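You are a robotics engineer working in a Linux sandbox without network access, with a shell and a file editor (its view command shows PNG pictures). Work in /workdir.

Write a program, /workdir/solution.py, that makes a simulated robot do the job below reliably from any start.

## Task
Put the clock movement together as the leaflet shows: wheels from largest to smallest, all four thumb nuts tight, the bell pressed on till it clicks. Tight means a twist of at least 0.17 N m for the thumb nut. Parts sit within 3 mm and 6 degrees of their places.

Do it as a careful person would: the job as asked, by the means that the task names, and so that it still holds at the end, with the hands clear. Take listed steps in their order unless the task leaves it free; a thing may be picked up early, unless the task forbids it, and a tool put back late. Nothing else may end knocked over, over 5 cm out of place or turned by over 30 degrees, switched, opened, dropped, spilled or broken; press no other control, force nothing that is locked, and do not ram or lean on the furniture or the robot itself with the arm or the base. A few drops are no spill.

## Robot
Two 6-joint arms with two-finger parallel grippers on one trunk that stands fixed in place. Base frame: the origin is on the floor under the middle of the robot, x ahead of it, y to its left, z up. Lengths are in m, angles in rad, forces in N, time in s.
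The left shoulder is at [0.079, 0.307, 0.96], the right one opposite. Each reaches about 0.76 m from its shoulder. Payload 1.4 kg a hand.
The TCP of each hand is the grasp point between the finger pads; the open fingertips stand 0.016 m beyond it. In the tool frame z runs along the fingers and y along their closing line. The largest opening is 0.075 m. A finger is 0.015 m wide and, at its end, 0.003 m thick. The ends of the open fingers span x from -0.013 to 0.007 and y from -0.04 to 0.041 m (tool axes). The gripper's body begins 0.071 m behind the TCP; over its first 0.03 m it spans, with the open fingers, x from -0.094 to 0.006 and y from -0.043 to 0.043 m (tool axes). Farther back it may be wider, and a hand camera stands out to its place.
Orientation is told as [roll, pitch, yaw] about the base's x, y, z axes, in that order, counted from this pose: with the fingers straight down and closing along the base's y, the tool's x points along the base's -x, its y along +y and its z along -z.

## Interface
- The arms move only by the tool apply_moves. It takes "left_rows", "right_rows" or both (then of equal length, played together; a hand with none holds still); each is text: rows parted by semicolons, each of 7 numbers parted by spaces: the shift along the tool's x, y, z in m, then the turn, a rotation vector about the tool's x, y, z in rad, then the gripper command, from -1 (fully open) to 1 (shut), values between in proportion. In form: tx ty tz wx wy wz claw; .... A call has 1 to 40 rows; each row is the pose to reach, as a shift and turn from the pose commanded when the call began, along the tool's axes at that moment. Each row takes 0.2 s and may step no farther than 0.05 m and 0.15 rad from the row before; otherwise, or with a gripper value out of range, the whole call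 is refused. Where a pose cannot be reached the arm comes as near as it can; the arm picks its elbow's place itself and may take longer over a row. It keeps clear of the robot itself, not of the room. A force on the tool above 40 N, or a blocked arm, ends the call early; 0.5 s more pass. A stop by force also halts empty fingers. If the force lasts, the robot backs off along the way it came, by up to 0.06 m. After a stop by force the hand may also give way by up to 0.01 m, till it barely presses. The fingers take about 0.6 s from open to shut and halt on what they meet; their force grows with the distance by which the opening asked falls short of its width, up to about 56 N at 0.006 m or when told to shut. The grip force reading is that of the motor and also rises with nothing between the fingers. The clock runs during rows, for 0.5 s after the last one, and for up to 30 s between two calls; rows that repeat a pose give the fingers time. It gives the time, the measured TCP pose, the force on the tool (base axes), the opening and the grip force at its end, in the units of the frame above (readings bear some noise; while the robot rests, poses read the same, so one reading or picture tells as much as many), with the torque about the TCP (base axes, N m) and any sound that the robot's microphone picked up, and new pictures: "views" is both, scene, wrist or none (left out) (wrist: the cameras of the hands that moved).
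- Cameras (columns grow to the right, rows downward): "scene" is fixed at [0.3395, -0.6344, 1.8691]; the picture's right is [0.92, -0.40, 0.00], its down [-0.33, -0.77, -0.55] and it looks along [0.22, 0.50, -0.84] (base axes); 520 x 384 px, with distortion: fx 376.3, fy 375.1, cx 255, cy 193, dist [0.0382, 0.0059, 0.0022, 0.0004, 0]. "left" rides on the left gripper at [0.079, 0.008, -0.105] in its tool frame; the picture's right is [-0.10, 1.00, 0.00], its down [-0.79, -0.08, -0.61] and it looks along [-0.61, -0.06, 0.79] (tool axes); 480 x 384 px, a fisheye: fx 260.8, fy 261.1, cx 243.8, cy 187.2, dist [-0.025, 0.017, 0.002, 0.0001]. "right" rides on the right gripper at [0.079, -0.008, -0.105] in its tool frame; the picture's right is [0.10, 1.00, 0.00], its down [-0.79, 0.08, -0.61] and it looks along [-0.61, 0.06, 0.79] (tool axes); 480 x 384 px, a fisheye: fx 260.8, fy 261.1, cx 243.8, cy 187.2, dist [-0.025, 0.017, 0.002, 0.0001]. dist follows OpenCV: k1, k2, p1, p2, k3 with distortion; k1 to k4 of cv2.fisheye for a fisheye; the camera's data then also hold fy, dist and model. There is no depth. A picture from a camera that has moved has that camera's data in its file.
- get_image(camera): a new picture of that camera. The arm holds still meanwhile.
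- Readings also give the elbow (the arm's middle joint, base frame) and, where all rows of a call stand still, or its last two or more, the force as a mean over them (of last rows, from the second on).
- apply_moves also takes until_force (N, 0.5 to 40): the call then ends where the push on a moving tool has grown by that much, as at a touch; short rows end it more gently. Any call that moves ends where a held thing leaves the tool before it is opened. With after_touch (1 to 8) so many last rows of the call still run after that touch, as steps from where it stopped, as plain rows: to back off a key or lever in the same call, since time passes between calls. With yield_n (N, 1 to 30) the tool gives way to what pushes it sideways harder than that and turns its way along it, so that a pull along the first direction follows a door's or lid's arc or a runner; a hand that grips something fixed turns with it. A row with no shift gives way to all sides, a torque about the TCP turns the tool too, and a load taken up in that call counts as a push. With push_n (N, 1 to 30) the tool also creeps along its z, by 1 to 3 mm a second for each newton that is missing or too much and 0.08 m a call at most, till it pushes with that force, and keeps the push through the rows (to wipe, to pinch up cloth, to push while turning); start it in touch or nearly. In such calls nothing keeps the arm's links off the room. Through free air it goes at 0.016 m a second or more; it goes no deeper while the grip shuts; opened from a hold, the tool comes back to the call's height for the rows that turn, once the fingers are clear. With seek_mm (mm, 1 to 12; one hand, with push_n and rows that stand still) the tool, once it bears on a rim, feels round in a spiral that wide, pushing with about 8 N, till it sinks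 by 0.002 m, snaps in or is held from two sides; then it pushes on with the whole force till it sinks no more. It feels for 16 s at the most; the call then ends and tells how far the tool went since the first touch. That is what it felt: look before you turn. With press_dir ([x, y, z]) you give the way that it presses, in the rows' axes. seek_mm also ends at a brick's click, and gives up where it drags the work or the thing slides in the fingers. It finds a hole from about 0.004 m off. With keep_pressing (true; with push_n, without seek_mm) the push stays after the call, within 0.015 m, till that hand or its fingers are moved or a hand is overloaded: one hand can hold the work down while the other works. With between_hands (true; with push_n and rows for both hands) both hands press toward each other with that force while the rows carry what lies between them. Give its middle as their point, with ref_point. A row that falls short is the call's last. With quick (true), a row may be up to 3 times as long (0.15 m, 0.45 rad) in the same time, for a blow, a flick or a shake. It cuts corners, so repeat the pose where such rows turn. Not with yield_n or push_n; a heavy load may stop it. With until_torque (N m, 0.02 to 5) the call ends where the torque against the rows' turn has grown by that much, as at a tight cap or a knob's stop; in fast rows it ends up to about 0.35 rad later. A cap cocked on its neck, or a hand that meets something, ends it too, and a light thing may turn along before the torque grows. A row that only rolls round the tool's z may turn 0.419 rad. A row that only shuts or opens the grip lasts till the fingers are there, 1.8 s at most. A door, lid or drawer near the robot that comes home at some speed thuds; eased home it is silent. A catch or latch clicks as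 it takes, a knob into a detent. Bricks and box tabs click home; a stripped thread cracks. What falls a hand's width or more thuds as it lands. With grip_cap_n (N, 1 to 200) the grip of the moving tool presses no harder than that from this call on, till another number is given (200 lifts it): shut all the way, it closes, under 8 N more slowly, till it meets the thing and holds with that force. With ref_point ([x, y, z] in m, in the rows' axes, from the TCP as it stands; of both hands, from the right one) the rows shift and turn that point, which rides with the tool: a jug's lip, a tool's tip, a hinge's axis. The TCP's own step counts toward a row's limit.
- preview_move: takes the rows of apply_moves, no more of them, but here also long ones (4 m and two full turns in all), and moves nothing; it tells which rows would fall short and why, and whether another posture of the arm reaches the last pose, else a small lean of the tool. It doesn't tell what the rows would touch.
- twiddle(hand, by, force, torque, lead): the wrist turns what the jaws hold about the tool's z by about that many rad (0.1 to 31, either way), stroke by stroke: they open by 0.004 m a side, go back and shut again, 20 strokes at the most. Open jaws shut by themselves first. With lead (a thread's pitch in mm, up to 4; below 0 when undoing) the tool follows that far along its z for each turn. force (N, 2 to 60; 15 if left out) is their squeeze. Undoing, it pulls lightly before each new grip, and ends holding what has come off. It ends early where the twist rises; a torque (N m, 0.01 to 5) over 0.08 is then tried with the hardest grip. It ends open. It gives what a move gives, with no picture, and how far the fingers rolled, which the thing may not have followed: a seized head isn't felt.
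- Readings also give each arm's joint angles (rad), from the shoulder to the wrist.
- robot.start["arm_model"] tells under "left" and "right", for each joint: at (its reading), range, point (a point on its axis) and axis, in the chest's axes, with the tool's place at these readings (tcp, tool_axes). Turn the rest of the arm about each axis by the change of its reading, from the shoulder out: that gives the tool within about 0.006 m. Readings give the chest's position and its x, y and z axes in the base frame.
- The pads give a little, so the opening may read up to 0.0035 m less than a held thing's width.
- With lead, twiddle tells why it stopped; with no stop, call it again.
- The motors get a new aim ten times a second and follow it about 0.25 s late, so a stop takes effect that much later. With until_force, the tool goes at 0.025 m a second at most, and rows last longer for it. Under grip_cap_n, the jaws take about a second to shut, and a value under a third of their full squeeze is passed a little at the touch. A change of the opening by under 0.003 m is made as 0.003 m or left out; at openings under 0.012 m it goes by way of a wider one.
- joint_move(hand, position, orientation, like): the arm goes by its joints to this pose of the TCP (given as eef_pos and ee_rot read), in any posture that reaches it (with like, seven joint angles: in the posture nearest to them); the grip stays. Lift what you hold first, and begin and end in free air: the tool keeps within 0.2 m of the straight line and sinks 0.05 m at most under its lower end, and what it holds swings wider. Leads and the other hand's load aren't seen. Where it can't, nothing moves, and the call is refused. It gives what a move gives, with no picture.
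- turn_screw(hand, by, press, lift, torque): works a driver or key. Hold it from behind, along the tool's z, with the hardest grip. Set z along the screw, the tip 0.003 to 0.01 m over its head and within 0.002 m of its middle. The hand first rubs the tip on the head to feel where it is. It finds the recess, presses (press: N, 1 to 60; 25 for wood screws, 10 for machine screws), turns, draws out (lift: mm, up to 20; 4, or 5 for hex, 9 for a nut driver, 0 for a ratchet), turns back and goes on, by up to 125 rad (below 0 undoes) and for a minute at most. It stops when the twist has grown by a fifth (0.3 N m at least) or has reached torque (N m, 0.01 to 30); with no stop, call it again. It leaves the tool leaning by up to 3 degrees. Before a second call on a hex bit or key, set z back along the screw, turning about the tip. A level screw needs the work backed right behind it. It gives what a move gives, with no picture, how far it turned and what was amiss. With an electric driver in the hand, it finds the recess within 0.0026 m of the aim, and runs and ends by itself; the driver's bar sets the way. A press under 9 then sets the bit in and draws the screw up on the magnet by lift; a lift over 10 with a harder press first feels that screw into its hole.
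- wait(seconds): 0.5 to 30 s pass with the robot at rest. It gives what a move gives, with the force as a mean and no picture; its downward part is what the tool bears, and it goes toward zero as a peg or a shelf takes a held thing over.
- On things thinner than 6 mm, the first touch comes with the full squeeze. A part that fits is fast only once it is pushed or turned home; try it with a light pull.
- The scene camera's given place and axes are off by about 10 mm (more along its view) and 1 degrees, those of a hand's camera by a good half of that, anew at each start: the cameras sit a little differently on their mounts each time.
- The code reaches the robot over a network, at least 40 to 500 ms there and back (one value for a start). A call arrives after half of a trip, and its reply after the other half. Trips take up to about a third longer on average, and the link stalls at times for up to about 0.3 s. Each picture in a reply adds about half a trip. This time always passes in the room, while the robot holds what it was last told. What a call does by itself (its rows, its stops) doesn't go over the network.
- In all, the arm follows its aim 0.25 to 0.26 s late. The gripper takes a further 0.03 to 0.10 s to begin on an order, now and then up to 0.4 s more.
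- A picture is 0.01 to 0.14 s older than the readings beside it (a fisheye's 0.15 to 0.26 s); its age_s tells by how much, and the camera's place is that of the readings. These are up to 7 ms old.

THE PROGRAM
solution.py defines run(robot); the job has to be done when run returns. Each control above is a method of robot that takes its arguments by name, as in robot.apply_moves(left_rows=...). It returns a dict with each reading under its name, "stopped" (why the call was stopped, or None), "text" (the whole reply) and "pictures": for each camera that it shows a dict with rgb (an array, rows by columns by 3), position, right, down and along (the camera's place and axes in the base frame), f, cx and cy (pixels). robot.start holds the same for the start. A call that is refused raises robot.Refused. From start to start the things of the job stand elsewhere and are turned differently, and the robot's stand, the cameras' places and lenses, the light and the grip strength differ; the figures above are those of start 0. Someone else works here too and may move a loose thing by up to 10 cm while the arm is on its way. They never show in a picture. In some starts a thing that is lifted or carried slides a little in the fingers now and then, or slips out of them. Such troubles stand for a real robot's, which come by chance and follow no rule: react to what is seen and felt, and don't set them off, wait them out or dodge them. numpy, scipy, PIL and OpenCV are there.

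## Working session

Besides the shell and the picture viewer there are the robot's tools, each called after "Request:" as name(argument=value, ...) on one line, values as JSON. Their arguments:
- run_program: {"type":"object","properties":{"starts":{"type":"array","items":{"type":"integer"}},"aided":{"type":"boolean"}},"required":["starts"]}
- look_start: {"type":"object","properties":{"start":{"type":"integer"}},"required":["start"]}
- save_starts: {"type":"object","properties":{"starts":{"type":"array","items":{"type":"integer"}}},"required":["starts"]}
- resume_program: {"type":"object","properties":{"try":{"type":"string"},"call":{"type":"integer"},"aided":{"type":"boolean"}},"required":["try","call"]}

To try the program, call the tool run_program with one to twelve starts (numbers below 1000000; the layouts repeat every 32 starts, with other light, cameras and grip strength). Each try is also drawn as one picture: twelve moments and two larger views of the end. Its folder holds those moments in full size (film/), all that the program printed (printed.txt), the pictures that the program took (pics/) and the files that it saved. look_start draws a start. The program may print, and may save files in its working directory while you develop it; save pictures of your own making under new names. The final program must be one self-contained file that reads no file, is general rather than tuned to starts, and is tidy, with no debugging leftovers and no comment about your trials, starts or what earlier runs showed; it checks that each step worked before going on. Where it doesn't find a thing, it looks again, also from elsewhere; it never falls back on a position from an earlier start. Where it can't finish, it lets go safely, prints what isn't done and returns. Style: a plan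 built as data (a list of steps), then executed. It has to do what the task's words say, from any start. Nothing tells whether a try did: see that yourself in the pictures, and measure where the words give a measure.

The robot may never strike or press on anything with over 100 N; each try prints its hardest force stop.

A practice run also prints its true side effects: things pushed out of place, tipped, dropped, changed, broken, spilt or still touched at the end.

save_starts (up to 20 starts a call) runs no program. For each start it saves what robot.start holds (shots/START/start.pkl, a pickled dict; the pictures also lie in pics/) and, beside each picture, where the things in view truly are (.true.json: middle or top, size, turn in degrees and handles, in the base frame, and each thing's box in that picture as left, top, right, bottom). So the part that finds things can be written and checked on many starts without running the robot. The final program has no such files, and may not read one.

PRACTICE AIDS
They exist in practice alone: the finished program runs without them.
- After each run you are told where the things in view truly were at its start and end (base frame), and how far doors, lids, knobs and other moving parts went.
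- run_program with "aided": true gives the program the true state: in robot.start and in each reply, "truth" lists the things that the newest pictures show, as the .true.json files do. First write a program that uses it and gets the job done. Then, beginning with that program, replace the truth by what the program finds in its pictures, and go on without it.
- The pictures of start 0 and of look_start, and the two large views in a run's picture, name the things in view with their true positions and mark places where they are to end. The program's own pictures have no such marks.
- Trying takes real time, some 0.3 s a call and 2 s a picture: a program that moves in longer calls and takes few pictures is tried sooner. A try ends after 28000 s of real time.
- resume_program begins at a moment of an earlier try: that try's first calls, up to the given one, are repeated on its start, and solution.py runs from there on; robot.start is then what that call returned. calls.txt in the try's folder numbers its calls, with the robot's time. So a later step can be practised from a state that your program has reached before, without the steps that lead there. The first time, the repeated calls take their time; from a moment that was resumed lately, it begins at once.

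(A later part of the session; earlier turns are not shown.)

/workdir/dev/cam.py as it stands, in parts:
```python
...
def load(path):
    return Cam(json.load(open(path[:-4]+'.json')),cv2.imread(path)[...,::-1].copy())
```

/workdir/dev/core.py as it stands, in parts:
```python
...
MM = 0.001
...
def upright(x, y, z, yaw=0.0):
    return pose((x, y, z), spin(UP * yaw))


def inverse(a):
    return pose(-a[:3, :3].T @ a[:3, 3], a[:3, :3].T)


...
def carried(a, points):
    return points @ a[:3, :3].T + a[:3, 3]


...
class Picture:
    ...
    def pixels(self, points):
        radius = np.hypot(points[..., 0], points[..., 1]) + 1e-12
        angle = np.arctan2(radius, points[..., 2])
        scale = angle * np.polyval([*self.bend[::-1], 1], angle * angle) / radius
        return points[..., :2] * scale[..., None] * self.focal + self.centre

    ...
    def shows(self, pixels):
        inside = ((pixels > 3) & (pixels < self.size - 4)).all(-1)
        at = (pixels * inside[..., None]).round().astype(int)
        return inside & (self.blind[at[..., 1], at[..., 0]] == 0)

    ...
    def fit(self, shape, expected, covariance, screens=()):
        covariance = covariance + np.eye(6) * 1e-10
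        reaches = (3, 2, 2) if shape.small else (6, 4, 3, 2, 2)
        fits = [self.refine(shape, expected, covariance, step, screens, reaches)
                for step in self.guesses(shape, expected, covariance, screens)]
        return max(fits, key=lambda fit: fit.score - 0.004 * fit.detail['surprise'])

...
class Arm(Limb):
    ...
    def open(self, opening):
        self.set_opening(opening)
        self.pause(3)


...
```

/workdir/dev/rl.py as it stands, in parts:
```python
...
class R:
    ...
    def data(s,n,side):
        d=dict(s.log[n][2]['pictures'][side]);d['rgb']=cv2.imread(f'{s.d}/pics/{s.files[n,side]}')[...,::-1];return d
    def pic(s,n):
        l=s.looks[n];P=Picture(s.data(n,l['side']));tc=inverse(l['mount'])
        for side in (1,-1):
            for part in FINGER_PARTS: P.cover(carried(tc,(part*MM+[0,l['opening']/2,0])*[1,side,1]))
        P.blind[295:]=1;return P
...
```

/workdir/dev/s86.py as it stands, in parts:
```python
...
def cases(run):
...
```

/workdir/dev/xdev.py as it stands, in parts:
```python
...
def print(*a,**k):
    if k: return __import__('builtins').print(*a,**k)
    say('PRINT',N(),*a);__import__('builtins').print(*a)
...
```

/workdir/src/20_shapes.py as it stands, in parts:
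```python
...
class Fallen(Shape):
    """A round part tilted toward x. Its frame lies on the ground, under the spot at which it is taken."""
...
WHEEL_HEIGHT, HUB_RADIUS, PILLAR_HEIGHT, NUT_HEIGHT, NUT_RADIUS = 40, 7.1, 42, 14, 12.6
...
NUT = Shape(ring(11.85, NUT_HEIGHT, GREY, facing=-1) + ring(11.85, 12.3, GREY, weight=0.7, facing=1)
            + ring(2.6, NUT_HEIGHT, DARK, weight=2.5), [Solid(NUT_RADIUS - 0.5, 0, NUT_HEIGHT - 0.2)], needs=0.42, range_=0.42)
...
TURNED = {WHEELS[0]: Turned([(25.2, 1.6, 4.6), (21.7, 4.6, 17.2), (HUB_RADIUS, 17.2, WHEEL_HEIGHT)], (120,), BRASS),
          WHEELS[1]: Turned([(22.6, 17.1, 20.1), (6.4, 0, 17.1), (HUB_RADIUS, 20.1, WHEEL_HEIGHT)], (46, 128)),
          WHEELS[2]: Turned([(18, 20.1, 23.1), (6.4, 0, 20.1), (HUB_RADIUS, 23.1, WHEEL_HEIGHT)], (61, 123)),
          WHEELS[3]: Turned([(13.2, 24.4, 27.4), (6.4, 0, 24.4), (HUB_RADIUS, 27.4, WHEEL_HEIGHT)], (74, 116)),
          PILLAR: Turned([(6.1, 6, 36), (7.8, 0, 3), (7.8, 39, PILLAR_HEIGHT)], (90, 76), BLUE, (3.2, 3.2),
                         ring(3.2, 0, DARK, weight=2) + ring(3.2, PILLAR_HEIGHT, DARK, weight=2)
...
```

```bash
cd /workdir; cat src/78_assemble.py src/80_plan.py
```

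```text
# ---------------------------------------------------------------- the steps of the job

PITCH = 1.0 * MM
MOST_TURNS = 9
TIGHT = 0.27
HARDEST_PRESS = 34


def longest_run(flags):
    """The first and the last index of the longest run of true flags."""
    runs = [[k for k, _ in run] for flag, run in groupby(enumerate(flags), lambda pair: pair[1]) if flag]
    run = max(runs, key=len, default=[0])
    return run[0], run[-1]


class Assembler(Slider):
    def far_ones_first(self, *groups):
        """Gives the first fittings of each group the far studs, to which parts on the near ones would bar the way, and the far parts."""
        def far(place):
            return -min(arm.distance_to(place) for arm in self.arms)

        for group in groups:
            things = sorted((fitting.thing for fitting in group), key=lambda thing: far(thing.place))
            seats = sorted((fitting.seat for fitting in group), key=lambda seat: -(self.plate.pose @ seat)[0, 3])
            for fitting, thing, seat in zip(group, things, seats):
                fitting.thing, fitting.seat = thing, seat

    def seated(self, fitting):
        off = self.off_seat(fitting)
        return fitting.thing.fast or fitting.thing.bearer is self.plate and np.linalg.norm(off[:2]) < 5 * MM and off[2] < 4.5 * MM

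    def stays(self, arm, thing):
        """Whether the thing that the hand has just left shows where it was put; if need be, from other sides."""
        against = 0
        for turn in None, 0.6, -0.6, 0:
            if turn is None or self.view(arm, thing.place, TRAVEL, turn):
                fit = self.look(arm, thing, thing.doubt(1, 5, 1, 1)).fits.get(thing)
                if fit and fit.score > thing.shape.needs - 0.1:
                    return True
                against += fit is not None
        return against < 2

    def mount(self, fitting):
        """Puts a thing over its pin and lets it down on its seat."""
        thing = fitting.thing
        if self.seated(fitting):
            return
        self.stand_up(thing)
        arm, heading = self.fetch(fitting)
        self.study(arm)
        arm.sounds.clear()
        self.put_over(arm, fitting, heading)
        self.lower(arm, fitting, heading)
        self.hand_over(arm, fitting.seat)
        self.withdraw(arm, thing.width + WIDER_TO_LEAVE)
        if not self.stays(arm, thing):
            thing.lose()
        if not self.seated(fitting):
            raise Trouble(f'the {thing.name} does not sit on its seat')

    def close_movement(self, fitting):
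        """Mounts the front plate. From then on the plates and all between them are looked for as one thing."""
        self.mount(fitting)
        self.plate.shape = MOVEMENT
        self.things[:] = [thing for thing in self.things if thing not in (self.front, *self.wheels, *self.pillars)]

    def turning_stance(self, nut):
        """The tilt and the headings between which a hand can turn the nut, clockwise from take to give."""
        found = []
        for arm in self.arms:
            headings = arm.heading_to(nut.place) + TURNS[2:-2]
            for tilt in TILTS:
                first, last = longest_run([self.awkwardness(arm, nut, nut.place, heading, tilt, WIDER_TO_LEAVE, 0.02) < math.inf
                                           for heading in headings])
                if last > first + 1:
                    found.append(Stance(tilt_cost(tilt) + 60 / (last - first), arm, tilt, headings[last], headings[first]))
        if not found:
            raise Trouble('no hand can turn the thumb nut')
        return cheapest(found)

    @staticmethod
    def round_nut(stance, nut, heading, up=0.0):
        return pinching(nut.place + UP * (nut.pinch + up), heading, stance.tilt)

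    def arc(self, stance, nut, first, last, up=0.0):
        headings = np.linspace(first, last, int(abs(last - first) / 0.11) + 2)[1:]
        return stance.arm.through([self.round_nut(stance, nut, heading, up) for heading in headings])

    def take_nut(self, stance, nut, heading=None):
        """Grips the nut for a stroke: from above, or swinging back with open fingers from this heading."""
        arm = stance.arm
        if heading is None:
            arm.set_opening(nut.width + 0.014)
            self.straddle(arm, nut, UP * nut.pinch, stance.take, stance.tilt, (0.018,))
        else:
            arm.set_opening(nut.width + 0.012)
            back = [arm.aim] * 4 + self.arc(stance, nut, heading, stance.take, 0.002)[:-1] + [arm.aim_at(self.round_nut(stance, nut, stance.take))]
            self.centre(arm, nut, UP * nut.pinch, stance.take, stance.tilt, back)
        arm.shut()
        if arm.opening < nut.width / 2 and not nut.fast:
            nut.pins.clear()
            nut.lose()
        if abs(arm.opening + 0.0025 - nut.width) > 0.003:
            raise Trouble('the fingers did not close on the thumb nut as they should')

    def follow_nut(self, nut, angle):
        """Lowers the nut in the mind by what a turn should have done."""
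        fall = min(angle / (2 * math.pi) * PITCH, max(0, nut.local.value[2, 3] - FRONT_TOP * MM))
        nut.local.value, nut.screwed = shifted(nut.local.value, -UP * fall), nut.screwed + angle
        nut.fast = nut.screwed > 1.5
        self.belief.loosen(nut.local, nut.doubt(0.05, 0.2, 0.01, 0))
        self.belief.loosen(self.plate.local, spread(0.2, 0, 0, 0.1))

    def leave_nut(self, arm, nut):
        arm.open(nut.width + 0.012)
        arm.lift(0.035)
        arm.sync()

    def run_down(self, stance, nut, most, idle):
        """Turns in quick strokes till the twist rises; notes the twist of the idle ones, and gives the angle turned."""
        arm, turned, heading = stance.arm, 0, None
        while turned < most:
            self.take_nut(stance, nut, heading)
            start = arm.heading
            free = arm.send(self.arc(stance, nut, stance.take, stance.give), until_torque=0.15)
            turned += wrapped(start - arm.heading)
            self.follow_nut(nut, wrapped(start - arm.heading))
            if not free:
                break
            idle.append(arm.twist)
            heading = stance.give
        self.leave_nut(arm, nut)
        return turned

    def tighten(self, stance, nut, idle):
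        """Turns in small steps. The nut is tight when a fresh grip comes up to the twist again with next to no turn."""
        arm, heading, firm = stance.arm, None, False
        for _ in range(6):
            self.take_nut(stance, nut, heading)
            start, twists = arm.heading, [0]
            for heading in np.arange(stance.take, stance.give, -0.05)[1:]:
                if not arm.send(arm.through([self.round_nut(stance, nut, heading)]) * 2):
                    break
                twists.append(arm.twist - idle)
                if min(twists[-2:]) > TIGHT - 0.04 and twists[-1] > TIGHT or np.median(twists[-9:]) < 0.04 < start - arm.heading - 0.5:
                    break
            turned = wrapped(start - arm.heading)
            self.follow_nut(nut, turned)
            was_firm, firm = firm, max(twists[-2:]) > TIGHT - 0.04
            if was_firm and firm and turned < 0.35:
                self.leave_nut(arm, nut)
                return True
            if np.median(twists[-9:]) < 0.04 and not firm:
                break
            if not arm.synced:
                self.leave_nut(arm, nut)
                heading = None
        self.leave_nut(arm, nut)
        return False

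    def screw_down(self, fitting):
        nut = fitting.thing
        self.mount(fitting)
        stance, left, idle = self.turning_stance(nut), MOST_TURNS * 2 * math.pi, []
        self.study(stance.arm)
        while left > 0:
            left -= self.run_down(stance, nut, left, idle) + 1
            if self.tighten(stance, nut, float(np.clip(np.median(idle), 0, 0.2)) if idle else 0.08):
                self.watch(stance.arm, nut, 2)
                if nut.screwed < 8 * math.pi and nut.local.value[2, 3] > (FRONT_TOP + 2.5) * MM:
                    raise Trouble('the thumb nut jams above the front plate')
                return
        raise Trouble('the thumb nut does not get tight')

    def press_home(self, fitting):
        """Presses the bell down by its knob, harder and harder, till it clicks."""
        def clicked():
            return any(word in sound for arm in self.arms for sound in arm.sounds for word in ('snap', 'click'))

        bell = fitting.thing
        self.mount(fitting)
        if clicked():
            return
        bell.fast = True
        bell.put(self.plate, fitting.seat, bell.doubt(0.4, 0.5, 0.3, 0.5))
        stance = cheapest(self.stance(arm, bell, bell.pose, bell.pose, 0.01) for arm in self.arms)
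        if stance.arm is None:
            raise Trouble('no hand can press the bell')
        arm = stance.arm
        arm.set_opening(bell.width + WIDER_TO_TAKE)
        self.straddle(arm, bell, UP * bell.pinch, stance.take, stance.tilt, (0.02,))
        arm.shut()
        if abs(arm.opening + 0.0015 - bell.width) > 0.004:
            bell.lose()
            raise Trouble('the bell is not on its post')
        rest = arm.joints + arm.sag
        for force in range(4, HARDEST_PRESS + 1, 2):
            aims = arm.sweep(arm.aim, rest + arm.bias(-UP * force), 0.01)
            if not arm.send(aims + aims[-1:]) or clicked():
                break
        self.withdraw(arm, bell.width + WIDER_TO_TAKE)
        if not clicked():
            raise Trouble('the bell has not clicked')

    def recover(self):
        """After trouble: frees the hands, takes them up, and looks for what was dropped or missed."""
        for arm in self.arms:
            if arm.held and arm.opening < arm.held.width / 2:
                self.missed.append(arm.held)
                arm.held.lose()
                arm.held = None
            if not arm.parked:
                self.shunned.append((arm, arm.pinch, arm.heading))
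                self.belief.loosen(arm.offsets, np.full(6, 0.4 * DEG))
                arm.studied = False
                arm.aim, arm.sag = (arm.aim, np.zeros(6)) if arm.synced else (arm.joints, np.zeros(6))
                arm.send(arm.sweep(arm.aim, arm.joints, 0.01))
                if not arm.held:
                    arm.set_opening(max(arm.opening + 0.006 * (arm.claw > 0.9), 0.02))
                    arm.send([arm.aim] * 3)
                arm.send(arm.line(arm.raised(arm.pose, TRAVEL), 0.01))
                arm.sync()
        while self.missed:
            self.look_for(self.missed[-1])
            self.missed.pop()

    def stand_clear(self):
        self.empty_hands()
        for arm in self.arms:
            if not arm.parked:
                self.park(arm)


# ---------------------------------------------------------------- the plan

ATTEMPTS = 6


@dataclass
class Step:
    words: str
    action: object
    details: tuple = ()


def fitting(thing, at, seat, top):
    return Fitting(thing, pose(np.array([*at, seat]) * MM), (top - seat) * MM)


def make_plan(job):
    wheels = [fitting(wheel, at, PLATE_TOP, PIN_TOP) for wheel, at in zip(job.wheels, PINS)]
    pillars = [fitting(pillar, at, PLATE_TOP, STUD_TOP) for pillar, at in zip(job.pillars, STUDS)]
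    front = fitting(job.front, (0, 0), FRONT_SEAT, STUD_TOP + 0.5)
    nuts = [fitting(nut, at, THREAD_START, STUD_TOP) for nut, at in zip(job.nuts, STUDS)]
    bell = fitting(job.bell, (0, 0), BELL_SEAT, BELL_SEAT + 10)
    return [
        Step('find the parts', job.survey),
        Step('bring the back plate within reach', job.slide_plate, ([*wheels, *pillars, front, *nuts, bell],)),
        Step('share out the pillars and the nuts', job.far_ones_first, (pillars, nuts)),
        *(Step(f'put the {wheel.thing.name} on its pin', job.mount, (wheel,)) for wheel in wheels),
        *(Step(f'put pillar {k} on its stud', job.mount, (pillar,)) for k, pillar in enumerate(pillars, 1)),
        Step('put the front plate on', job.close_movement, (front,)),
        *(Step(f'screw thumb nut {k} tight', job.screw_down, (nut,)) for k, nut in enumerate(nuts, 1)),
        Step('press the bell on', job.press_home, (bell,)),
        Step('take the hands clear', job.stand_clear),
    ]


def attempt(job, step, tries, troubled=False):
    """Does a step; after trouble it puts things in order and tries again. Tells whether the step worked."""
    for _ in range(tries):
        try:
            if troubled:
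                job.recover()
            step.action(*step.details)
            return True
        except (Trouble, job.robot.Refused) as trouble:
            print(f'Trouble with "{step.words}": {trouble}')
            troubled = True
    return False


def run(robot):
    job = Assembler(robot)
    plan = make_plan(job)
    for done, step in enumerate(plan):
        if not attempt(job, step, ATTEMPTS):
            job.missed.clear()
            attempt(job, plan[-1], 3, True)
            print('Not done: ' + '; '.join(step.words for step in plan[done:-1]))
            return
    print('The clock movement is put together.')
```

```bash
cd /workdir; cat dev/s85.py dev/s86.py dev/s87.py dev/rl.py; cat dev/mk.sh dev/build.sh; cat dev/xdev.py | head -150
```

```text
from rl import *
import sys
# crops round a believed thing: RUN k n...
def crop(r,n,p,h=28,S=220):
    side=[s for s in r.log[n][2]['pictures']][0];d=r.data(n,side);P=Picture(d);l=r.looks.get(n)
    q=P.pixels(carried(inverse(l['camera']),p));x,y=q.round().astype(int)
    im=np.pad(d['rgb'][...,::-1],((h,h),(h,h),(0,0)))[y:y+2*h,x:x+2*h];im=cv2.resize(im,(S,S),interpolation=cv2.INTER_CUBIC).copy();cv2.putText(im,str(n),(5,20),0,.6,(255,255,255),2);return im
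if __name__=='__main__':
  ims=[]
  for a in sys.argv[1:]:
    run,name,ns=a.split(':');r=R(run)
    for n in eval(ns):
        if n not in r.looks: continue
        l=r.looks[n];T=[t for t in l['things'] if t[0]==name];t=min(T,key=lambda t:np.linalg.norm(t[1][:3,3]-l['tool'][:3,3]));ims.append(crop(r,n,t[1][:3,3]+UP*.007))
  W=6;ims+=[ims[0]*0]*(-len(ims)%W);cv2.imwrite('../tmp/m.png',np.vstack([np.hstack(ims[i:i+W]) for i in range(0,len(ims),W)]))
"""up/down discrimination of nuts on the bench in logged looks"""
from rl import *
import sys,glob,os
def cases(run):
    r=R(run)
    for n,l in r.looks.items():
        if l['held'] is not None: continue
        T=[t for t in r.truth(n) if t['name']=='thumb nut' and t['centre'][2]<.785]
        for k,t in enumerate(l['things']):
            if t[0]=='thumb nut' and t[2] and t[1][2,3]<.775 and np.linalg.norm(t[1][:2,3]-l['tool'][:2,3])<.03 and T:
                tt=min(T,key=lambda x:np.linalg.norm(x['centre'][:2]-t[1][:2,3]))
                if np.linalg.norm(tt['centre'][:2]-t[1][:2,3])<.035 and (tt['tilt']<10 or tt['tilt']>170): yield r,n,k,tt['tilt']
if __name__=='__main__':
  S=[NUT,Fallen(TURNED[NUT],0),Fallen(TURNED[NUT],math.pi)];out=[]
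  for run in sys.argv[1:]:
    cnt={}
    for r,n,k,tilt in cases(run):
        l=r.looks[n];d=np.linalg.norm(l['things'][k][1][:3,3]-l['camera'][:3,3]);key=(k,tilt>90,int(d/.04))
        cnt[key]=cnt.get(key,0)+1
        if cnt[key]>(1 if tilt<90 else 5): continue
        P=r.pic(n);out.append((int(run[-3:]),n,tilt,d*1000,*[r.fit(n,k,(2,2,1,1),P,s).score*100 for s in S]))
  pickle.dump(out,open('../tmp/ud_%s.pkl'%sys.argv[1][-3:],'wb'))
import pickle,glob,numpy as np
np.set_printoptions(precision=0,suppress=True,linewidth=200)
A=np.array(sum([pickle.load(open(f,'rb')) for f in glob.glob('../tmp/ud_*')],[]))
print(A[A[:,2]>90].round())
U=A[A[:,2]<90]
for lo,hi in ((0,160),(160,200),(200,400)):
    V=U[(U[:,3]>lo)&(U[:,3]<hi)];print(lo,len(V),'scores',np.percentile(V[:,4:],[5,50],0).round().tolist(),'up-down',np.percentile(V[:,5]-V[:,6],[0,5,20,50]),np.percentile(V[:,4]-V[:,6],[0,5,20,50]))
"""helpers to replay looks of a full run"""
import pickle,json,cv2,numpy as np
from core import *
from viz import draw
from mont import mont
np.set_printoptions(precision=1,suppress=True,linewidth=200)
NM={'back plate':'clock back plate','front plate':'clock front plate','bell':'copper bell','pillar':'blued pillar','board':'green baize board'}
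SH={'chest':CHEST,'board':TRAY,'plate rest':REST,'back plate':BACK_PLATE,'front plate':FRONT_PLATE,'spring barrel':WHEELS[0],'large wheel':WHEELS[1],'middle wheel':WHEELS[2],'small wheel':WHEELS[3],'pillar':PILLAR,'thumb nut':NUT,'bell':BELL}
class R:
    def __init__(s,name):
        s.d='/workdir/runs/'+name;s.log=pickle.load(open(s.d+'/log.pkl','rb'));L,s.states=pickle.load(open(s.d+'/looks.pkl','rb'));s.looks={l['n']:l for l in L}
        import os
        if not os.path.isdir(s.d+'/pics'): return
        fs=sorted((f for f in os.listdir(s.d+'/pics') if f.endswith('.png') and 'scene' not in f and not f.startswith('000')),key=lambda f:(int(f.split('_')[0]),f))
        want=[(i,side) for i,c in enumerate(s.log) if i for side in sorted(c[2].get('pictures') or []) if side!='scene'];s.files=dict(zip(want,fs));assert all(k[1] in v for k,v in s.files.items()),'order'
    def truth(s,n): return s.log[n][2].get('truth',[])
    def data(s,n,side):
        d=dict(s.log[n][2]['pictures'][side]);d['rgb']=cv2.imread(f'{s.d}/pics/{s.files[n,side]}')[...,::-1];return d
    def pic(s,n):
        l=s.looks[n];P=Picture(s.data(n,l['side']));tc=inverse(l['mount'])
        for side in (1,-1):
            for part in FINGER_PARTS: P.cover(carried(tc,(part*MM+[0,l['opening']/2,0])*[1,side,1]))
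        P.blind[295:]=1;return P
    def shape(s,n,k):
        l=s.looks[n];nm=l['things'][k][0];return MOVEMENT if nm=='back plate' and l['closed'] else SH[nm]
    def screens(s,n,k):
        l=s.looks[n];C=l['camera'];p=l['things'][k][1][:3,3];far=np.linalg.norm(p-C[:3,3])
        return [(s.shape(n,j),inverse(C)@t[1]) for j,t in enumerate(l['things']) if j!=k and t[2] and np.linalg.norm(t[1][:3,3]-C[:3,3])<far+.1 and np.linalg.norm(t[1][:3,3]-p)<.25]
    def fit(s,n,k,sig=(1,1,1,1),P=None,shape=None):
        l=s.looks[n];P=P or s.pic(n);sh=shape or s.shape(n,k);sg=spread(*sig[:3],.01 if sh.round else sig[3])
        return P.fit(sh,inverse(l['camera'])@l['things'][k][1],np.diag(sg**2),s.screens(n,k))
#!/bin/bash
cd /workdir/dev; ./build.sh; cat core.py xdev.py "$@" > ../solution.py; cd ../tmp; python -m py_compile ../solution.py
#!/bin/bash
cd /workdir/src; cat [0-9]*.py > ../dev/core.py
import pickle,time,traceback
np.set_printoptions(precision=1,suppress=True,linewidth=220)
LOGF=open('log.txt','w');G={}
def say(*a): print(*a,file=LOGF,flush=True)
NM={'back plate':'clock back plate','front plate':'clock front plate','bell':'copper bell','pillar':'blued pillar','board':'green baize board'}
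class Log:
    def __init__(s,robot):
        s.r=robot;s.start=robot.start;s.Refused=robot.Refused;s.log=[('start',{},s.slim(robot.start))];s.T=robot.start.get('truth',[]);s.looks=[];s.states=[];s.t=0;s.P=None
    def slim(s,o):
        o=dict(o);o.pop('text',None)
        if o.get('pictures'): o['pictures']={k:{a:b for a,b in v.items() if a!='rgb'} for k,v in o['pictures'].items()}
        return o
    def __getattr__(s,n):
        f=getattr(s.r,n)
        def g(**k):
            out=f(**k);s.log.append((n,k,s.slim(out)));s.t=out.get('time',s.t)
            if out.get('pictures'): s.T=out.get('truth',[])
            for t in s.T:
                if t['name']=='clock back plate': s.P=t
            if out.get('stopped') or out.get('heard'): say('  !!',len(s.log)-1,n,out.get('stopped'),out.get('heard'))
            return out
        return g
    def save(s): pickle.dump(s.log,open('log.pkl','wb'));pickle.dump((s.looks,s.states),open('looks.pkl','wb'))
def N(): return len(G['r'].log)-1
def true(th):
    L=[t for t in G['r'].T if t['name']==NM.get(th.name,th.name) and 'centre' in t]
    return min(L,key=lambda t:np.linalg.norm(th.place+UP*.01-t['centre'])) if L else None
def tr(th):
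    t=true(th);P=G['r'].P
    if not t or not P or 'foot_top_z' not in t: return ''
    rel=spin(-UP*P['yaw']*DEG)@(np.array([*t['centre'][:2],t['foot_top_z'][0]])-[*P['centre'][:2],BENCH])/MM
    return 'true %s tilt %s yaw %s est %s'%(rel.round(),t['tilt'],t['yaw'],carried(inverse(G['job'].plate.pose),th.place)/MM)
def short(t): return (t.name[0]+t.name.split()[-1][0]+t.name[6:7]).strip()
def hook(cls,name,before=None,after=None):
    raw=cls.__dict__[name];f=raw.__func__ if isinstance(raw,staticmethod) else raw
    def g(*a,**k):
        if before: before(*a,**k)
        out=f(*a,**k)
        if after: after(out,*a,**k)
        return out
    setattr(cls,name,staticmethod(g) if isinstance(raw,staticmethod) else g)
def S(s): return '%s t%.0f take%.0f give%.0f c%.1f'%(s.arm.side,s.tilt/DEG,s.take/DEG,s.give/DEG,s.cost)
def looked(lk,job,arm,*a,**k):
    say('    look',N(),arm.side[0],' '.join('%s:%.0f%s'%(short(t),f.score*100,'' if f.good else '-') for t,f in lk.fits.items()),'play',step_between(np.eye(4),arm.play.value)[:3]/MM,tr(arm.held) if arm.held else '')
    G['r'].looks.append(dict(n=N(),side=arm.side,mount=arm.mount.value,opening=arm.opening,camera=arm.camera,tool=arm.pose,held=job.things.index(arm.held) if arm.held else None,offsets=arm.offsets.value,closed=job.plate.shape is MOVEMENT,
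        things=[(t.name,t.pose,t.known,(lk.fits[t].score,lk.fits[t].pose) if t in lk.fits else None) for t in job.things],tilts=[getattr(t.shape,'tilt',None) for t in job.things]))
hook(Handler,'look',after=looked)
hook(Handler,'pick',lambda j,th,s:say('  PICK',N(),th.name,S(s),th.place/MM),lambda o,j,th,s:say('  picked',N(),'open %.1f'%(s.arm.opening/MM),'pinch',carried(th.local.value,UP*th.pinch)/MM,tr(th)))
hook(Handler,'centre',after=lambda o,j,arm,th,spot,*a:say('   centre',N(),(arm.pinch-carried(th.pose,spot))/MM))
hook(Handler,'take_aim',after=lambda o,j,arm,goal,h:say('   aim',N(),j.miss(arm,arm.joints,goal())/MM))
hook(Handler,'sink',after=lambda o,j,arm,level,depth:say('   SINK',N(),'%.1f'%((arm.held.place[2]-level)/MM),'F',arm.force))
hook(Handler,'put_over',after=lambda o,j,arm,f,h:say('  over',N(),j.off_seat(f)/MM,'seat',f.seat[:3,3]/MM,tr(f.thing)))
hook(Handler,'lower',after=lambda o,j,arm,f,h:say('  lowered',N(),j.off_seat(f)/MM,'F',arm.force,'open %.1f'%(arm.opening/MM),tr(f.thing)))
hook(Handler,'set_down',lambda j,arm,g,h:say('  SETDOWN',N(),g[:3,3]/MM))
hook(Assembler,'mount',after=lambda o,j,f:say('  MOUNTED',N(),j.off_seat(f)/MM,tr(f.thing)))
hook(Assembler,'run_down',lambda j,s,*a:say('  RUN',N(),S(s)),lambda o,j,s,nut,most,idle:say('  ran',N(),'%.2f turns'%(o/6.283),'idle',(np.array(idle)*100).round(),tr(nut)))
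hook(Assembler,'follow_nut',lambda j,nut,a:say('   stroke',N(),'%.0f'%(a/DEG),'twists',(np.array(G.pop('tw',[]))*100).round(),'open',[round(x.opening/MM,1) for x in j.arms if not x.parked],tr(nut)))
hook(Assembler,'tighten',after=lambda o,j,s,nut,idle:say('  TIGHT' if o else '  loose',N(),'idle %.2f'%idle,tr(nut),G['r'].P and (G['r'].P['centre'],G['r'].P['yaw'])))
hook(Slider,'plan_slide',after=lambda o,j,f,p,*a:say('  slideplan',N(),np.array(p),'%.0f'%o[0],''.join(str(x[0]) for x in o[1]),j.plate_state()[0]/[MM,MM,DEG],G['r'].P and (G['r'].P['centre'],G['r'].P['yaw'])))
hook(Slider,'pull',after=lambda o,j,s,stud,spots:say('  pulled',N(),o,S(s),(s.arm.pinch-spots[-1])/MM,'F',s.arm.force,G['r'].P and G['r'].P['tilt']))
def tw(th):
    t=true(th);return 'true %s tilt %s'%(np.array(t['centre'])/MM,t['tilt']) if t else ''
def es(th): return 'est %s tilt %.0f yaw %.0f'%(th.place/MM,getattr(th.shape,'tilt',0)/DEG,yaw_of(th.pose)/DEG)
hook(Bench,'look_for',lambda j,th:say('  LOOKFOR',N(),th.name),lambda o,j,th:say('  FOUND',N(),es(th),tw(th)))
hook(Finder,'find_fallen',after=lambda o,j,th,looks:say('  fallen?',N(),len(looks),o,es(th)))
hook(Righter,'roll_over',lambda j,th:say('  ROLL',N(),es(th),tw(th)),lambda o,j,th:say('  rolled',N(),es(th),tw(th)))
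hook(Finder,'take_stock',after=lambda o,j,looks:say('  stock',N(),' '.join('%s%s'%(short(t),(t.place[:2]/MM).round().astype(int) if t.known else '?') for t in j.things if t.bearer is None)))
_tw=Arm.twist.fget
def _twist(a): v=_tw(a);G.setdefault('tw',[]).append(v);return v
Arm.twist=property(_twist)
_bias=Arm.bias
def _b(a,f): say('   press',N(),'%.0f'%-f[2],a.force,a.pinch/MM);return _bias(a,f)
Arm.bias=_b
def print(*a,**k):
    if k: return __import__('builtins').print(*a,**k)
    say('PRINT',N(),*a);__import__('builtins').print(*a)
ARM=('claw','parked','synced','aim','sag','sag_gain','studied','joints','opening')
def snapshot(job,plan):
    allt=G['all'];ix=lambda b:None if b is None else b.side if isinstance(b,Arm) else allt.index(b)
    return dict(n=N(),belief=job.belief.state(),things=[(ix(t.bearer),t.found) for t in allt],screwed=[t.screwed for t in allt],closed=job.plate.shape is MOVEMENT,arms=[{k:getattr(a,k) for k in ARM} for a in job.arms],fit=[(allt.index(f.thing),f.seat) for f in plan[1].details[0]])
def restore(job,plan,st):
    job.berth=BERTH
    allt=G['all'];job.belief.restore(st['belief'])
    for t,(b,f) in zip(allt,st['things']): t.bearer=None if b is None else getattr(job,b) if isinstance(b,str) else allt[b];t.found=f
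    for a,d in zip(job.arms,st['arms']): a.__dict__.update(d)
    for t,v in zip(allt,st.get("screwed",[])): t.screwed=v;t.fast=v>1.5
    for f,(k,seat) in zip(plan[1].details[0],st['fit']): f.thing=allt[k];f.seat=seat
    if st['closed']: job.plate.shape=MOVEMENT;job.things[:]=[t for t in job.things if t not in (job.front,*job.wheels,*job.pillars)]
RESUME=None;SKIP=lambda step:False
_mp,_att,_run=make_plan,attempt,run
def make_plan(job):
    G['job']=job;G['all']=list(job.things);G['plan']=plan=_mp(job)
    if RESUME: restore(job,plan,RESUME[1]);return [s for s in plan[RESUME[0]:] if not SKIP(s)]
    return [s for s in plan if not SKIP(s)]
def attempt(job,step,*a):
    k=[id(s) for s in G['plan']].index(id(step));say('STEP',k,N(),'t%.0f'%G['r'].t,'real%.0f'%(time.time()-G['t0']),step.words);G['r'].states.append((k,snapshot(job,G['plan'])));out=_att(job,step,*a);G['r'].save();return out
def run(robot):
    G['r']=r=Log(robot);G['t0']=time.time()
    if RESUME:
        for h in SHOULDER:
            if h not in r.start.get('pictures',{}): r.start.setdefault('pictures',{})[h]=r.get_image(camera=h)['pictures'][h]
    try: _run(r)
    except Exception: say('CRASH',traceback.format_exc());raise
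    finally: r.save();say('END',N(),'t%.0f'%r.t,'real%.0f'%(time.time()-G['t0']))
```

```bash
cd /workdir; cat src/65_stance.py; grep -n "Trouble\|STEP\|step" runs/026_start181/log.txt | head -80
```

```text
# ---------------------------------------------------------------- choosing how to take a thing

@dataclass(eq=False)
class Fitting:
    """A thing, its seat on the back plate, and how far the pin that it goes over stands above that seat."""
    thing: Thing
    seat: np.ndarray
    top: float

    @property
    def care(self):
        """How much an upright hand matters: a short thing in a tilted hand is hard to judge."""
        return 2.5 if self.thing.shape is NUT else 1.0


@dataclass
class Stance:
    """The hand's tilt, and its headings where it takes a thing and where it gives it up."""
    cost: float = math.inf
    arm: Arm = None
    tilt: float = 0.0
    take: float = 0.0
    give: float = 0.0


TILTS = np.arange(8, 51, 3) * DEG
TURNS = np.arange(-90, 91, 10) * DEG
WIDER_TO_TAKE, WIDER_TO_LEAVE = 0.02, 0.009
RELAY_COST = 3.0
BENCH_DEPTH = 0.35


def tilt_cost(tilt):
    return 0.15 * tilt / DEG + 0.02 * np.maximum(0, tilt / DEG - 25) ** 2


def cheapest(stances):
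    return min([Stance(), *stances], key=lambda stance: stance.cost)


class Chooser(Bench):
    def awkwardness(self, arm, thing, place, heading, tilt, wider, rise):
        """How crowded and how twisted a pinch of the thing at this place is, and how like one that has led to trouble.
        Infinite where it can't be done."""
        tool = pinching(place + UP * thing.pinch, heading, tilt)
        if min(arm.room(tool), arm.room(shifted(tool, UP * rise))) < 0.07:
            return math.inf
        gap = self.clearance(arm, tool, thing.width + wider, [thing]) / MM
        alike = sum(math.exp(-(wrapped(heading - way) / 0.45) ** 2) for other, spot, way in self.shunned
                    if other is arm and np.linalg.norm((spot - place)[:2]) < 0.03)
        crowded = np.interp(gap, (1, 7, 16), (6.5, 0.9, 0), left=math.inf)
        return crowded + 1.5 * abs(wrapped(heading - arm.heading_to(place))) + 5 * alike

    def giving(self, arm, thing, goal, top, tilt, headings=None):
        headings = arm.heading_to(goal[:3, 3]) + TURNS if headings is None else headings
        return min((self.awkwardness(arm, thing, goal[:3, 3], heading, tilt, WIDER_TO_LEAVE, top + 0.016), heading)
                   for heading in headings)

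    def stance(self, arm, thing, start, goal, top, care=1.0):
        """The best way for this arm to carry the thing from one pose to another; the hand's tilt can't change on the way."""
        found = []
        for tilt in TILTS:
            if tilt_cost(tilt) * care > cheapest(found).cost:
                break
            takes = sorted((self.awkwardness(arm, thing, start[:3, 3], heading, tilt, WIDER_TO_TAKE, 0.036), heading)
                           for heading in arm.heading_to(start[:3, 3]) + TURNS)
            for cost, take in takes[:1] if thing.shape.round else takes:
                if cost < math.inf:
                    bearing, turn = arm.heading_to(goal[:3, 3]), yaw_of(goal) - yaw_of(start)
                    headings = None if thing.shape.round else [bearing + wrapped(take + turn - bearing, math.pi)]
                    more, give = self.giving(arm, thing, goal, top, tilt, headings)
                    found.append(Stance(cost + more + tilt_cost(tilt) * care, arm, tilt, take, give))
        return cheapest(found)

    def free_room(self, points, but, overhang=0.0):
        """How far these spots on the bench lie from the chest's knobs or the bench's front edge, and how far from the things."""
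        depth, gaps = -carried(inverse(self.chest.pose), points)[..., 0], []
        for thing in self.things:
            if thing.known and thing.bearer is None and thing not in (self.chest, *but):
                local = carried(inverse(upright(*thing.place, yaw_of(thing.pose))), points)
                gaps += [solid.beside(local) for solid in thing.shape.solids]
        return np.array([np.minimum(BENCH_DEPTH - depth, depth - Drawers.KNOB_LENGTH * MM) + overhang, np.min(gaps, 0)])

    def free_poses(self, thing, shape=None):
        """Poses in which the thing can be stood on the bench, each with the room round it."""
        shape = shape or thing.shape
        ys = [other.place[1] for other in self.things if other.known and other is not self.chest]
        yaws = [0.0] if shape.round else np.arange(0, 180, 22.5) * DEG
        poses = [upright(x, y, BENCH, yaw) for x in self.chest.place[0] - np.arange(0.1, BENCH_DEPTH, 0.015)
                 for y in np.arange(min(ys), max(ys), 0.015) for yaw in yaws]
        gaps = self.free_room(np.array([carried(at, shape.points[::3]) for at in poses]), [thing]).min((0, 2))
        return [(at, gap) for at, gap in zip(poses, gaps) if gap > 0.014]

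    def relay(self, thing, goal, top, care):
        """The best way over a stop on the bench, where the thing is taken anew with another tilt or by the other hand."""
        best, free = (math.inf, None, None), self.free_poses(thing)
        for first in self.arms:
            for second in self.arms:
                def promise(option):
                    place = option[0][:3, 3]
                    return (max(first.distance_to(place), first.distance_to(thing.place))
                            + 2 * max(second.distance_to(place), second.distance_to(goal[:3, 3]) - 0.03) - min(option[1], 0.04))

                for stop, _ in sorted(free, key=promise)[:9:2]:
                    there = self.stance(first, thing, thing.pose, stop, 0, 0.25)
                    if there.cost + RELAY_COST < best[0]:
                        cost = there.cost + RELAY_COST + self.stance(second, thing, stop, goal, top, care).cost
                        best = min(best, (cost, there, stop), key=lambda option: option[0])
        return best


1:STEP 0 0 t0 real0 find the parts
3:STEP 1 20 t57 real326 bring the back plate within reach
30:STEP 2 48 t163 real537 share out the pillars and the nuts
31:STEP 3 48 t163 real537 put the spring barrel on its pin
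55:STEP 4 74 t228 real606 put the large wheel on its pin
64:PRINT 80 Trouble with "put the large wheel on its pin": the left arm was stopped (stopped in row 5 (left hand): the held thing left the tool; the commanded pose is now the measured one)
95:STEP 5 128 t353 real743 put the middle wheel on its pin
106:PRINT 136 Trouble with "put the middle wheel on its pin": the left arm was stopped (stopped in row 5 (left hand): the held thing left the tool; the commanded pose is now the measured one)
176:STEP 6 243 t764 real1410 put the small wheel on its pin
198:STEP 7 272 t830 real1496 put pillar 1 on its stud
223:STEP 8 312 t917 real1596 put pillar 2 on its stud
246:STEP 9 344 t986 real1682 put pillar 3 on its stud
268:STEP 10 371 t1046 real1759 put pillar 4 on its stud
289:STEP 11 394 t1098 real1822 put the front plate on
317:STEP 12 438 t1207 real1927 screw thumb nut 1 tight
428:STEP 13 616 t1738 real2624 screw thumb nut 2 tight
458:PRINT 678 Trouble with "screw thumb nut 2 tight": the left arm was stopped (stopped in row 4 (left hand): the held thing left the tool; the commanded pose is now the measured one)
474:PRINT 696 Trouble with "screw thumb nut 2 tight": the fingers did not get round the thumb nut
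623:PRINT 946 Trouble with "screw thumb nut 2 tight": the thumb nut does not get tight
719:PRINT 1106 Trouble with "screw thumb nut 2 tight": the thumb nut does not get tight
812:PRINT 1237 Trouble with "screw thumb nut 2 tight": the thumb nut does not get tight
902:PRINT 1354 Trouble with "screw thumb nut 2 tight": the thumb nut does not get tight
903:STEP 17 1354 t4199 real5822 take the hands clear
```

```bash
cd /workdir/dev; ./build.sh; cat > s88.py <<'EOF'
"""rectified patches of nut tops"""
from s86 import *
def patch(P,at,half=14,pitch=.2):
    t=np.arange(-half,half+.01,pitch)*MM
    eye=inverse(at)[:3,3];yaw=math.atan2(eye[1],eye[0])
    g=np.dstack([*np.meshgrid(t,t,indexing='ij'),np.full((len(t),)*2,NUT_HEIGHT*MM)])
    px=P.pixels(carried(at@upright(0,0,0,yaw),g)).astype(np.float32)
    return cv2.remap(P.rgb,px,None,cv2.INTER_CUBIC),P.shows(px)
if __name__=='__main__':
  out=[]
  for run in sys.argv[2:]:
    cnt={}
    for r,n,k,tilt in cases(run):
        l=r.looks[n];d=np.linalg.norm(l['things'][k][1][:3,3]-l['camera'][:3,3]);key=(k,tilt>90,int(d/.03))
        cnt[key]=cnt.get(key,0)+1
        if cnt[key]>(1 if tilt<90 else 6): continue
        P=r.pic(n);f=r.fit(n,k,(2,2,1,1),P,NUT);f2=r.fit(n,k,(2,2,1,1),P,Fallen(TURNED[NUT],math.pi))
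        out.append(dict(run=run,n=n,k=k,tilt=tilt,d=d,fit=f.pose,score=f.score,fit2=f2.pose,score2=f2.score,data=r.data(n,l['side']),blind=P.blind,exp=inverse(l['camera'])@l['things'][k][1]))
  pickle.dump(out,open('../tmp/np_%s.pkl'%sys.argv[1],'wb'))
EOF
cd ../runs; A=$(ls -d 025* 026* | head -7); B=$(ls -d 025* 026* | tail -7); cd ../dev; (python s88.py a $A & python s88.py b $B; wait) 2>&1 | tail; ls -la ../tmp/np_*
```

```text
-rw-r--r-- 1 agent agent 59070653 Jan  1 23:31 ../tmp/np_a.pkl
-rw-r--r-- 1 agent agent 62762516 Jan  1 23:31 ../tmp/np_b.pkl
```

```bash
cd /workdir/dev; cat > s89.py <<'EOF'
from s88 import *
C=sum([pickle.load(open('../tmp/np_%s.pkl'%s,'rb')) for s in 'ab'],[])
def pic(c):
    P=Picture(c['data']);P.blind=c['blind'];return P
if __name__=='__main__':
    D=[c for c in C if c['tilt']>90];U=[c for c in C if c['tilt']<90];print(len(D),len(U))
    rng=np.random.default_rng(0);S=D[:24]+[U[i] for i in rng.choice(len(U),60-len(D[:24]),replace=False)]
    ims=[]
    for c in S:
        im,sh=patch(pic(c),c['fit']);im=np.ascontiguousarray(im.clip(0,255).astype(np.uint8)[...,::-1])
        cv2.putText(im,'%s %d %s%d'%(c['run'][-3:],c['n'],'D' if c['tilt']>90 else 'U',c['d']*1000),(2,12),0,.4,(255,255,255),1);ims.append(im)
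    cv2.imwrite('../tmp/m.png',np.vstack([np.hstack(ims[i:i+10]) for i in range(0,60,10)]))
EOF
python s89.py
```

```text
5 160
```

View /workdir/tmp/m.png

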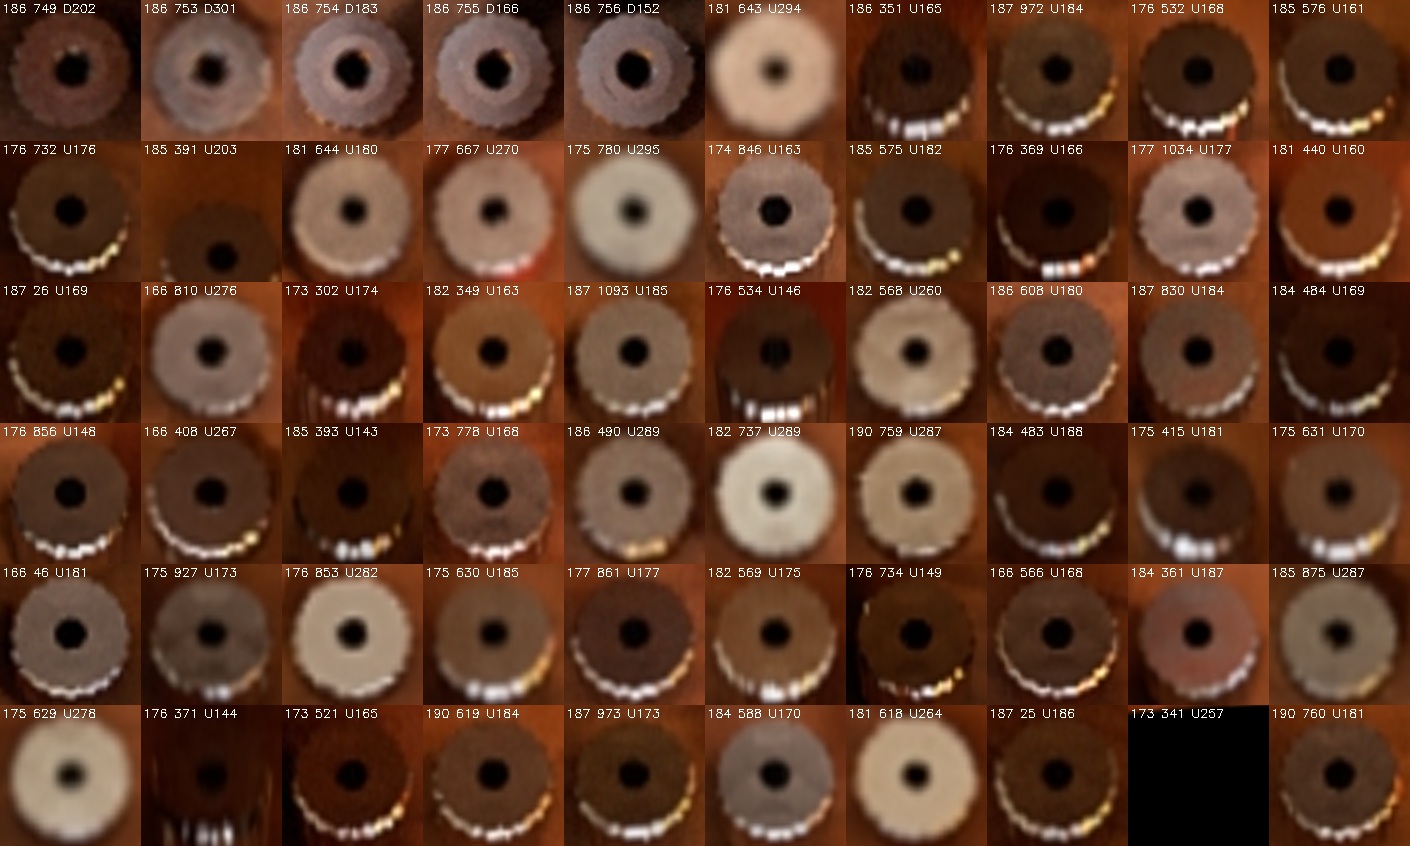

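```bash
cd /workdir; sed -n 455,530p runs/026_start181/log.txt | cut -c1-220
```

```text
    look 677 l bb:91 bpl:35- tnn:72 play [0.9 0.3 0.7] true [-15. 113.  28.] tilt 8 yaw -94.0 est [-16.3 112.3  31.9]
  picked 677 open 22.2 pinch [-3.8  0.1  8. ] true [-15. 113.  28.] tilt 8 yaw -94.0 est [-16.3 112.3  31.9]
  !! 678 apply_moves stopped in row 4 (left hand): the held thing left the tool; the commanded pose is now the measured one None
PRINT 678 Trouble with "screw thumb nut 2 tight": the left arm was stopped (stopped in row 4 (left hand): the held thing left the tool; the commanded pose is now the measured one)
  LOOKFOR 682 thumb nut
  fallen? 685 3 True est [359.3 123.  759.6] tilt 0 yaw 0
  FOUND 685 est [359.3 123.  759.6] tilt 0 yaw 0 
  PICK 685 thumb nut left t8 take-1 give-27 c5.1 [359.3 123.  759.6]
    look 686 l bpl:50 tnn:36- tnn:81 play [0.9 0.6 0.9] 
    look 687 l bpl:50 tnn:71 tnn:63 play [-0.1 -0.5  1.6] 
    look 688 l bpl:54 bb:89 tnn:53 tnn:87 play [ 1.2 -0.4  0.2] 
    look 689 l bb:90 bpl:53 tnn:81 play [-1.   0.1 -0.6] 
    look 690 l bb:81 bpl:48 tnn:63 play [-1.1  1.5 -0.3] 
    look 691 l bb:77 bpl:50 tnn:64 play [-1.1  1.7 -0.2] 
    look 692 l bb:75 bpl:44 tnn:52 play [-0.8  2.1 -0.3] 
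    look 693 l bb:79 bpl:49 tnn:67 play [-1.1  1.6  0. ] 
    look 694 l bb:77 bpl:46 tnn:60 play [-0.8  1.4 -0.1] 
    look 695 l bb:78 bpl:45 tnn:64 play [-1.  1. -0.] 
    look 696 l bb:77 bpl:46 tnn:55 play [-0.8  1.   0. ] 
PRINT 696 Trouble with "screw thumb nut 2 tight": the fingers did not get round the thumb nut
  PICK 700 thumb nut left t8 take59 give-27 c9.1 [357.9 123.2 756.5]
    look 701 l bpl:53 tnn:41- tnn:65 play [-0.2 -0.1 -0.1] 
    look 702 l bpl:50 tnn:73 tnn:82 play [-1.  -0.2  0.2] 
    look 703 l bpl:53 bb:89 tnn:62 tnn:82 play [ 0.8 -0.1 -0.1] 
    look 704 l bpl:51 tnn:81 tnn:77 play [0.5 0.3 0.9] 
    look 705 l bpl:51 tnn:59 play [-2.3 -0.6  0. ] 
    look 706 l bpl:48 tnn:56 play [-1.1  1.  -1.7] 
    look 707 l bpl:42- tnn:48 play [-0.6  0.7 -0.7] 
   centre 707 [ 0.4  0.2 -0.7]
    look 708 l bpl:47 tnn:56 play [-0.6  1.3 -1.3] true [-50. 101.   0.] tilt 180 yaw -54.0 est [-51.9 101.3  -2.6]
    look 710 l bpl:54 bb:18- tnn:59 play [-2.1 -1.5  1.3] true [-56. 106.  36.] tilt 178 yaw -54.0 est [-54.4 106.4  31.4]
  picked 710 open 22.0 pinch [-1.4 -0.1 12.3] true [-56. 106.  36.] tilt 178 yaw -54.0 est [-54.4 106.4  31.4]
    look 711 l bpl:45 bb:92 tnn:79 tnn:51 play [ 1.  -1.9  0.5] true [ 53.  43. 153.] tilt 171 yaw -140.0 est [ 55.   39.7 150.2]
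    look 712 l bpl:48 bb:90 tnn:77 tnn:54 play [0.3 0.1 0.2] true [ 61.  41. 107.] tilt 171 yaw -140.0 est [ 63.   38.3 104.1]
    look 713 l bpl:46 bb:87 tnn:78 tnn:54 play [ 0.2 -1.1  0.1] true [ 62.  42. 100.] tilt 171 yaw -140.0 est [63.6 39.2 97.4]
    look 716 l bpl:46 bb:87 tnn:81 tnn:52 play [ 0.1 -0.7  0.3] true [ 63.  44. 100.] tilt 171 yaw -140.0 est [64.3 40.9 97.4]
   aim 716 [-0.2 -0.   0. ]
   SINK 723 -5.9 F [-0.4  0.   4.3]
    look 724 l bpl:42- bb:90 tnn:85 tnn:57 play [-0.3  0.1 -0.7] true [61. 45. 85.] tilt 173 yaw -140.0 est [60.8 44.1 82.7]
    look 726 l bpl:46 bb:89 tnn:76 tnn:50 play [0.9 1.5 0.4] true [63. 41. 90.] tilt 167 yaw -139.0 est [61.6 41.2 91.7]
    look 729 l bpl:46 bb:89 tnn:78 tnn:51 play [0.6 1.1 0.2] true [62. 38. 91.] tilt 167 yaw -139.0 est [60.8 38.3 92.4]
   aim 729 [-0.3 -0.3  0. ]
   SINK 736 -1.4 F [-3.   0.9  4.4]
    look 737 l bpl:42- bb:91 tnn:80 tnn:53 play [-0.3 -0.1 -0.7] true [61. 38. 85.] tilt 168 yaw -139.0 est [60.1 38.6 87. ]
    look 739 l bpl:44 bb:89 tnn:82 tnn:56 play [0.9 0.5 0.3] true [63. 41. 92.] tilt 167 yaw -140.0 est [61.6 40.6 93.6]
    look 744 l bpl:45 bb:87 tnn:86 tnn:56 play [1.  0.3 0.5] true [62. 39. 92.] tilt 167 yaw -140.0 est [61.5 38.3 93.8]
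   aim 744 [0.1 0.  0. ]
   SINK 750 -1.6 F [-3.1  1.2  3. ]
    look 751 l bpl:42- bb:91 tnn:82 tnn:55 play [-0.1  0.4 -0.5] true [61. 39. 85.] tilt 168 yaw -140.0 est [60.8 38.8 86.8]
    look 753 l bpl:48 bb:90 tnn:80 tnn:57 play [0.8 0.7 0.2] true [61. 41. 93.] tilt 167 yaw -139.0 est [59.6 41.4 94.7]
    look 758 l bpl:49 bb:91 tnn:76 tnn:53 play [0.6 0.3 0.3] true [62. 38. 94.] tilt 167 yaw -139.0 est [61.5 37.9 96.1]
    look 763 l bpl:47 bb:90 tnn:84 tnn:53 play [0.6 0.5 0. ] true [61. 38. 95.] tilt 167 yaw -139.0 est [60.7 38.5 96.3]
   aim 763 [ 0.4 -0.5  0. ]
   SINK 769 -1.4 F [-1.5  0.6  2.9]
    look 770 l bpl:46 bb:90 tnn:79 tnn:56 play [0.1 0.1 0. ] true [60. 39. 85.] tilt 168 yaw -139.0 est [59.4 39.  85.8]
    look 772 l bpl:45 bb:88 tnn:84 tnn:66 play [ 0.3 -1.2 -0.2] true [66. 34. 98.] tilt 167 yaw -140.0 est [ 63.2  34.7 100.7]
    look 774 l bpl:43 bb:89 tnn:83 tnn:66 play [ 0.3 -0.8 -0.2] true [67. 35. 97.] tilt 167 yaw -139.0 est [63.8 36.3 99.6]
   aim 774 [-0.  -0.1  0. ]
   SINK 779 -0.0 F [-1.2  0.   4.1]
    look 780 l bpl:47 bb:90 tnn:82 tnn:60 play [ 0.2  0.3 -0.2] true [64. 36. 86.] tilt 169 yaw -140.0 est [61.3 38.7 87.1]
    look 782 l bpl:45 bb:88 tnn:84 tnn:58 play [ 0.6 -0.5  0.4] true [63. 37. 91.] tilt 165 yaw -139.0 est [61.  37.3 93.6]
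    look 787 l bpl:46 bb:90 tnn:81 tnn:67 play [0.5 0.1 0.3] true [65. 39. 91.] tilt 165 yaw -139.0 est [61.9 40.4 93.3]
    look 789 l bpl:46 bb:91 tnn:80 tnn:64 play [0.4 0.  0.2] true [64. 38. 91.] tilt 165 yaw -138.0 est [61.9 39.8 93.7]
   aim 789 [-0.4  0.2  0. ]
   SINK 795 -1.3 F [-1.4  1.1  4. ]
    look 796 l bpl:44 bb:87 tnn:75 tnn:65 play [ 0.2 -0.  -0.6] true [63. 40. 84.] tilt 166 yaw -139.0 est [60.  41.3 86.7]
    look 798 l bpl:45 bb:85 tnn:80 tnn:65 play [ 0.7  0.4 -0.1] true [64. 36. 92.] tilt 165 yaw -139.0 est [61.2 37.2 94.8]
   aim 798 [0.6 0.4 0. ]
   SINK 804 -0.5 F [-3.   1.6  3.8]
    look 805 l bpl:40- bb:91 tnn:80 tnn:53 play [-0.1  0.  -0.6] true [62. 37. 85.] tilt 166 yaw -139.0 est [59.8 38.8 87.5]
    look 807 l bpl:44 bb:82 tnn:81 tnn:55 play [ 0.5 -0.1  0.6] true [60. 39. 92.] tilt 165 yaw -139.0 est [58.6 39.6 94.2]
    look 810 l bpl:46 bb:85 tnn:83 tnn:54 play [ 0.7 -0.   0.4] true [60. 40. 92.] tilt 165 yaw -139.0 est [58.2 40.6 94.1]
   aim 810 [-0.6  0.   0. ]
   SINK 815 -4.7 F [-0.1 -0.2  0.2]
    look 816 l bpl:44 bb:83 tnn:73 tnn:63 play [-0.6 -0.6 -0. ] true [59. 42. 81.] tilt 166 yaw -139.0 est [56.4 41.4 83.4]
  over 816 [-3.6  2.   1.4] seat [60.  39.4 82. ] true [59. 42. 81.] tilt 166 yaw -139.0 est [56.4 41.4 83.4]
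```

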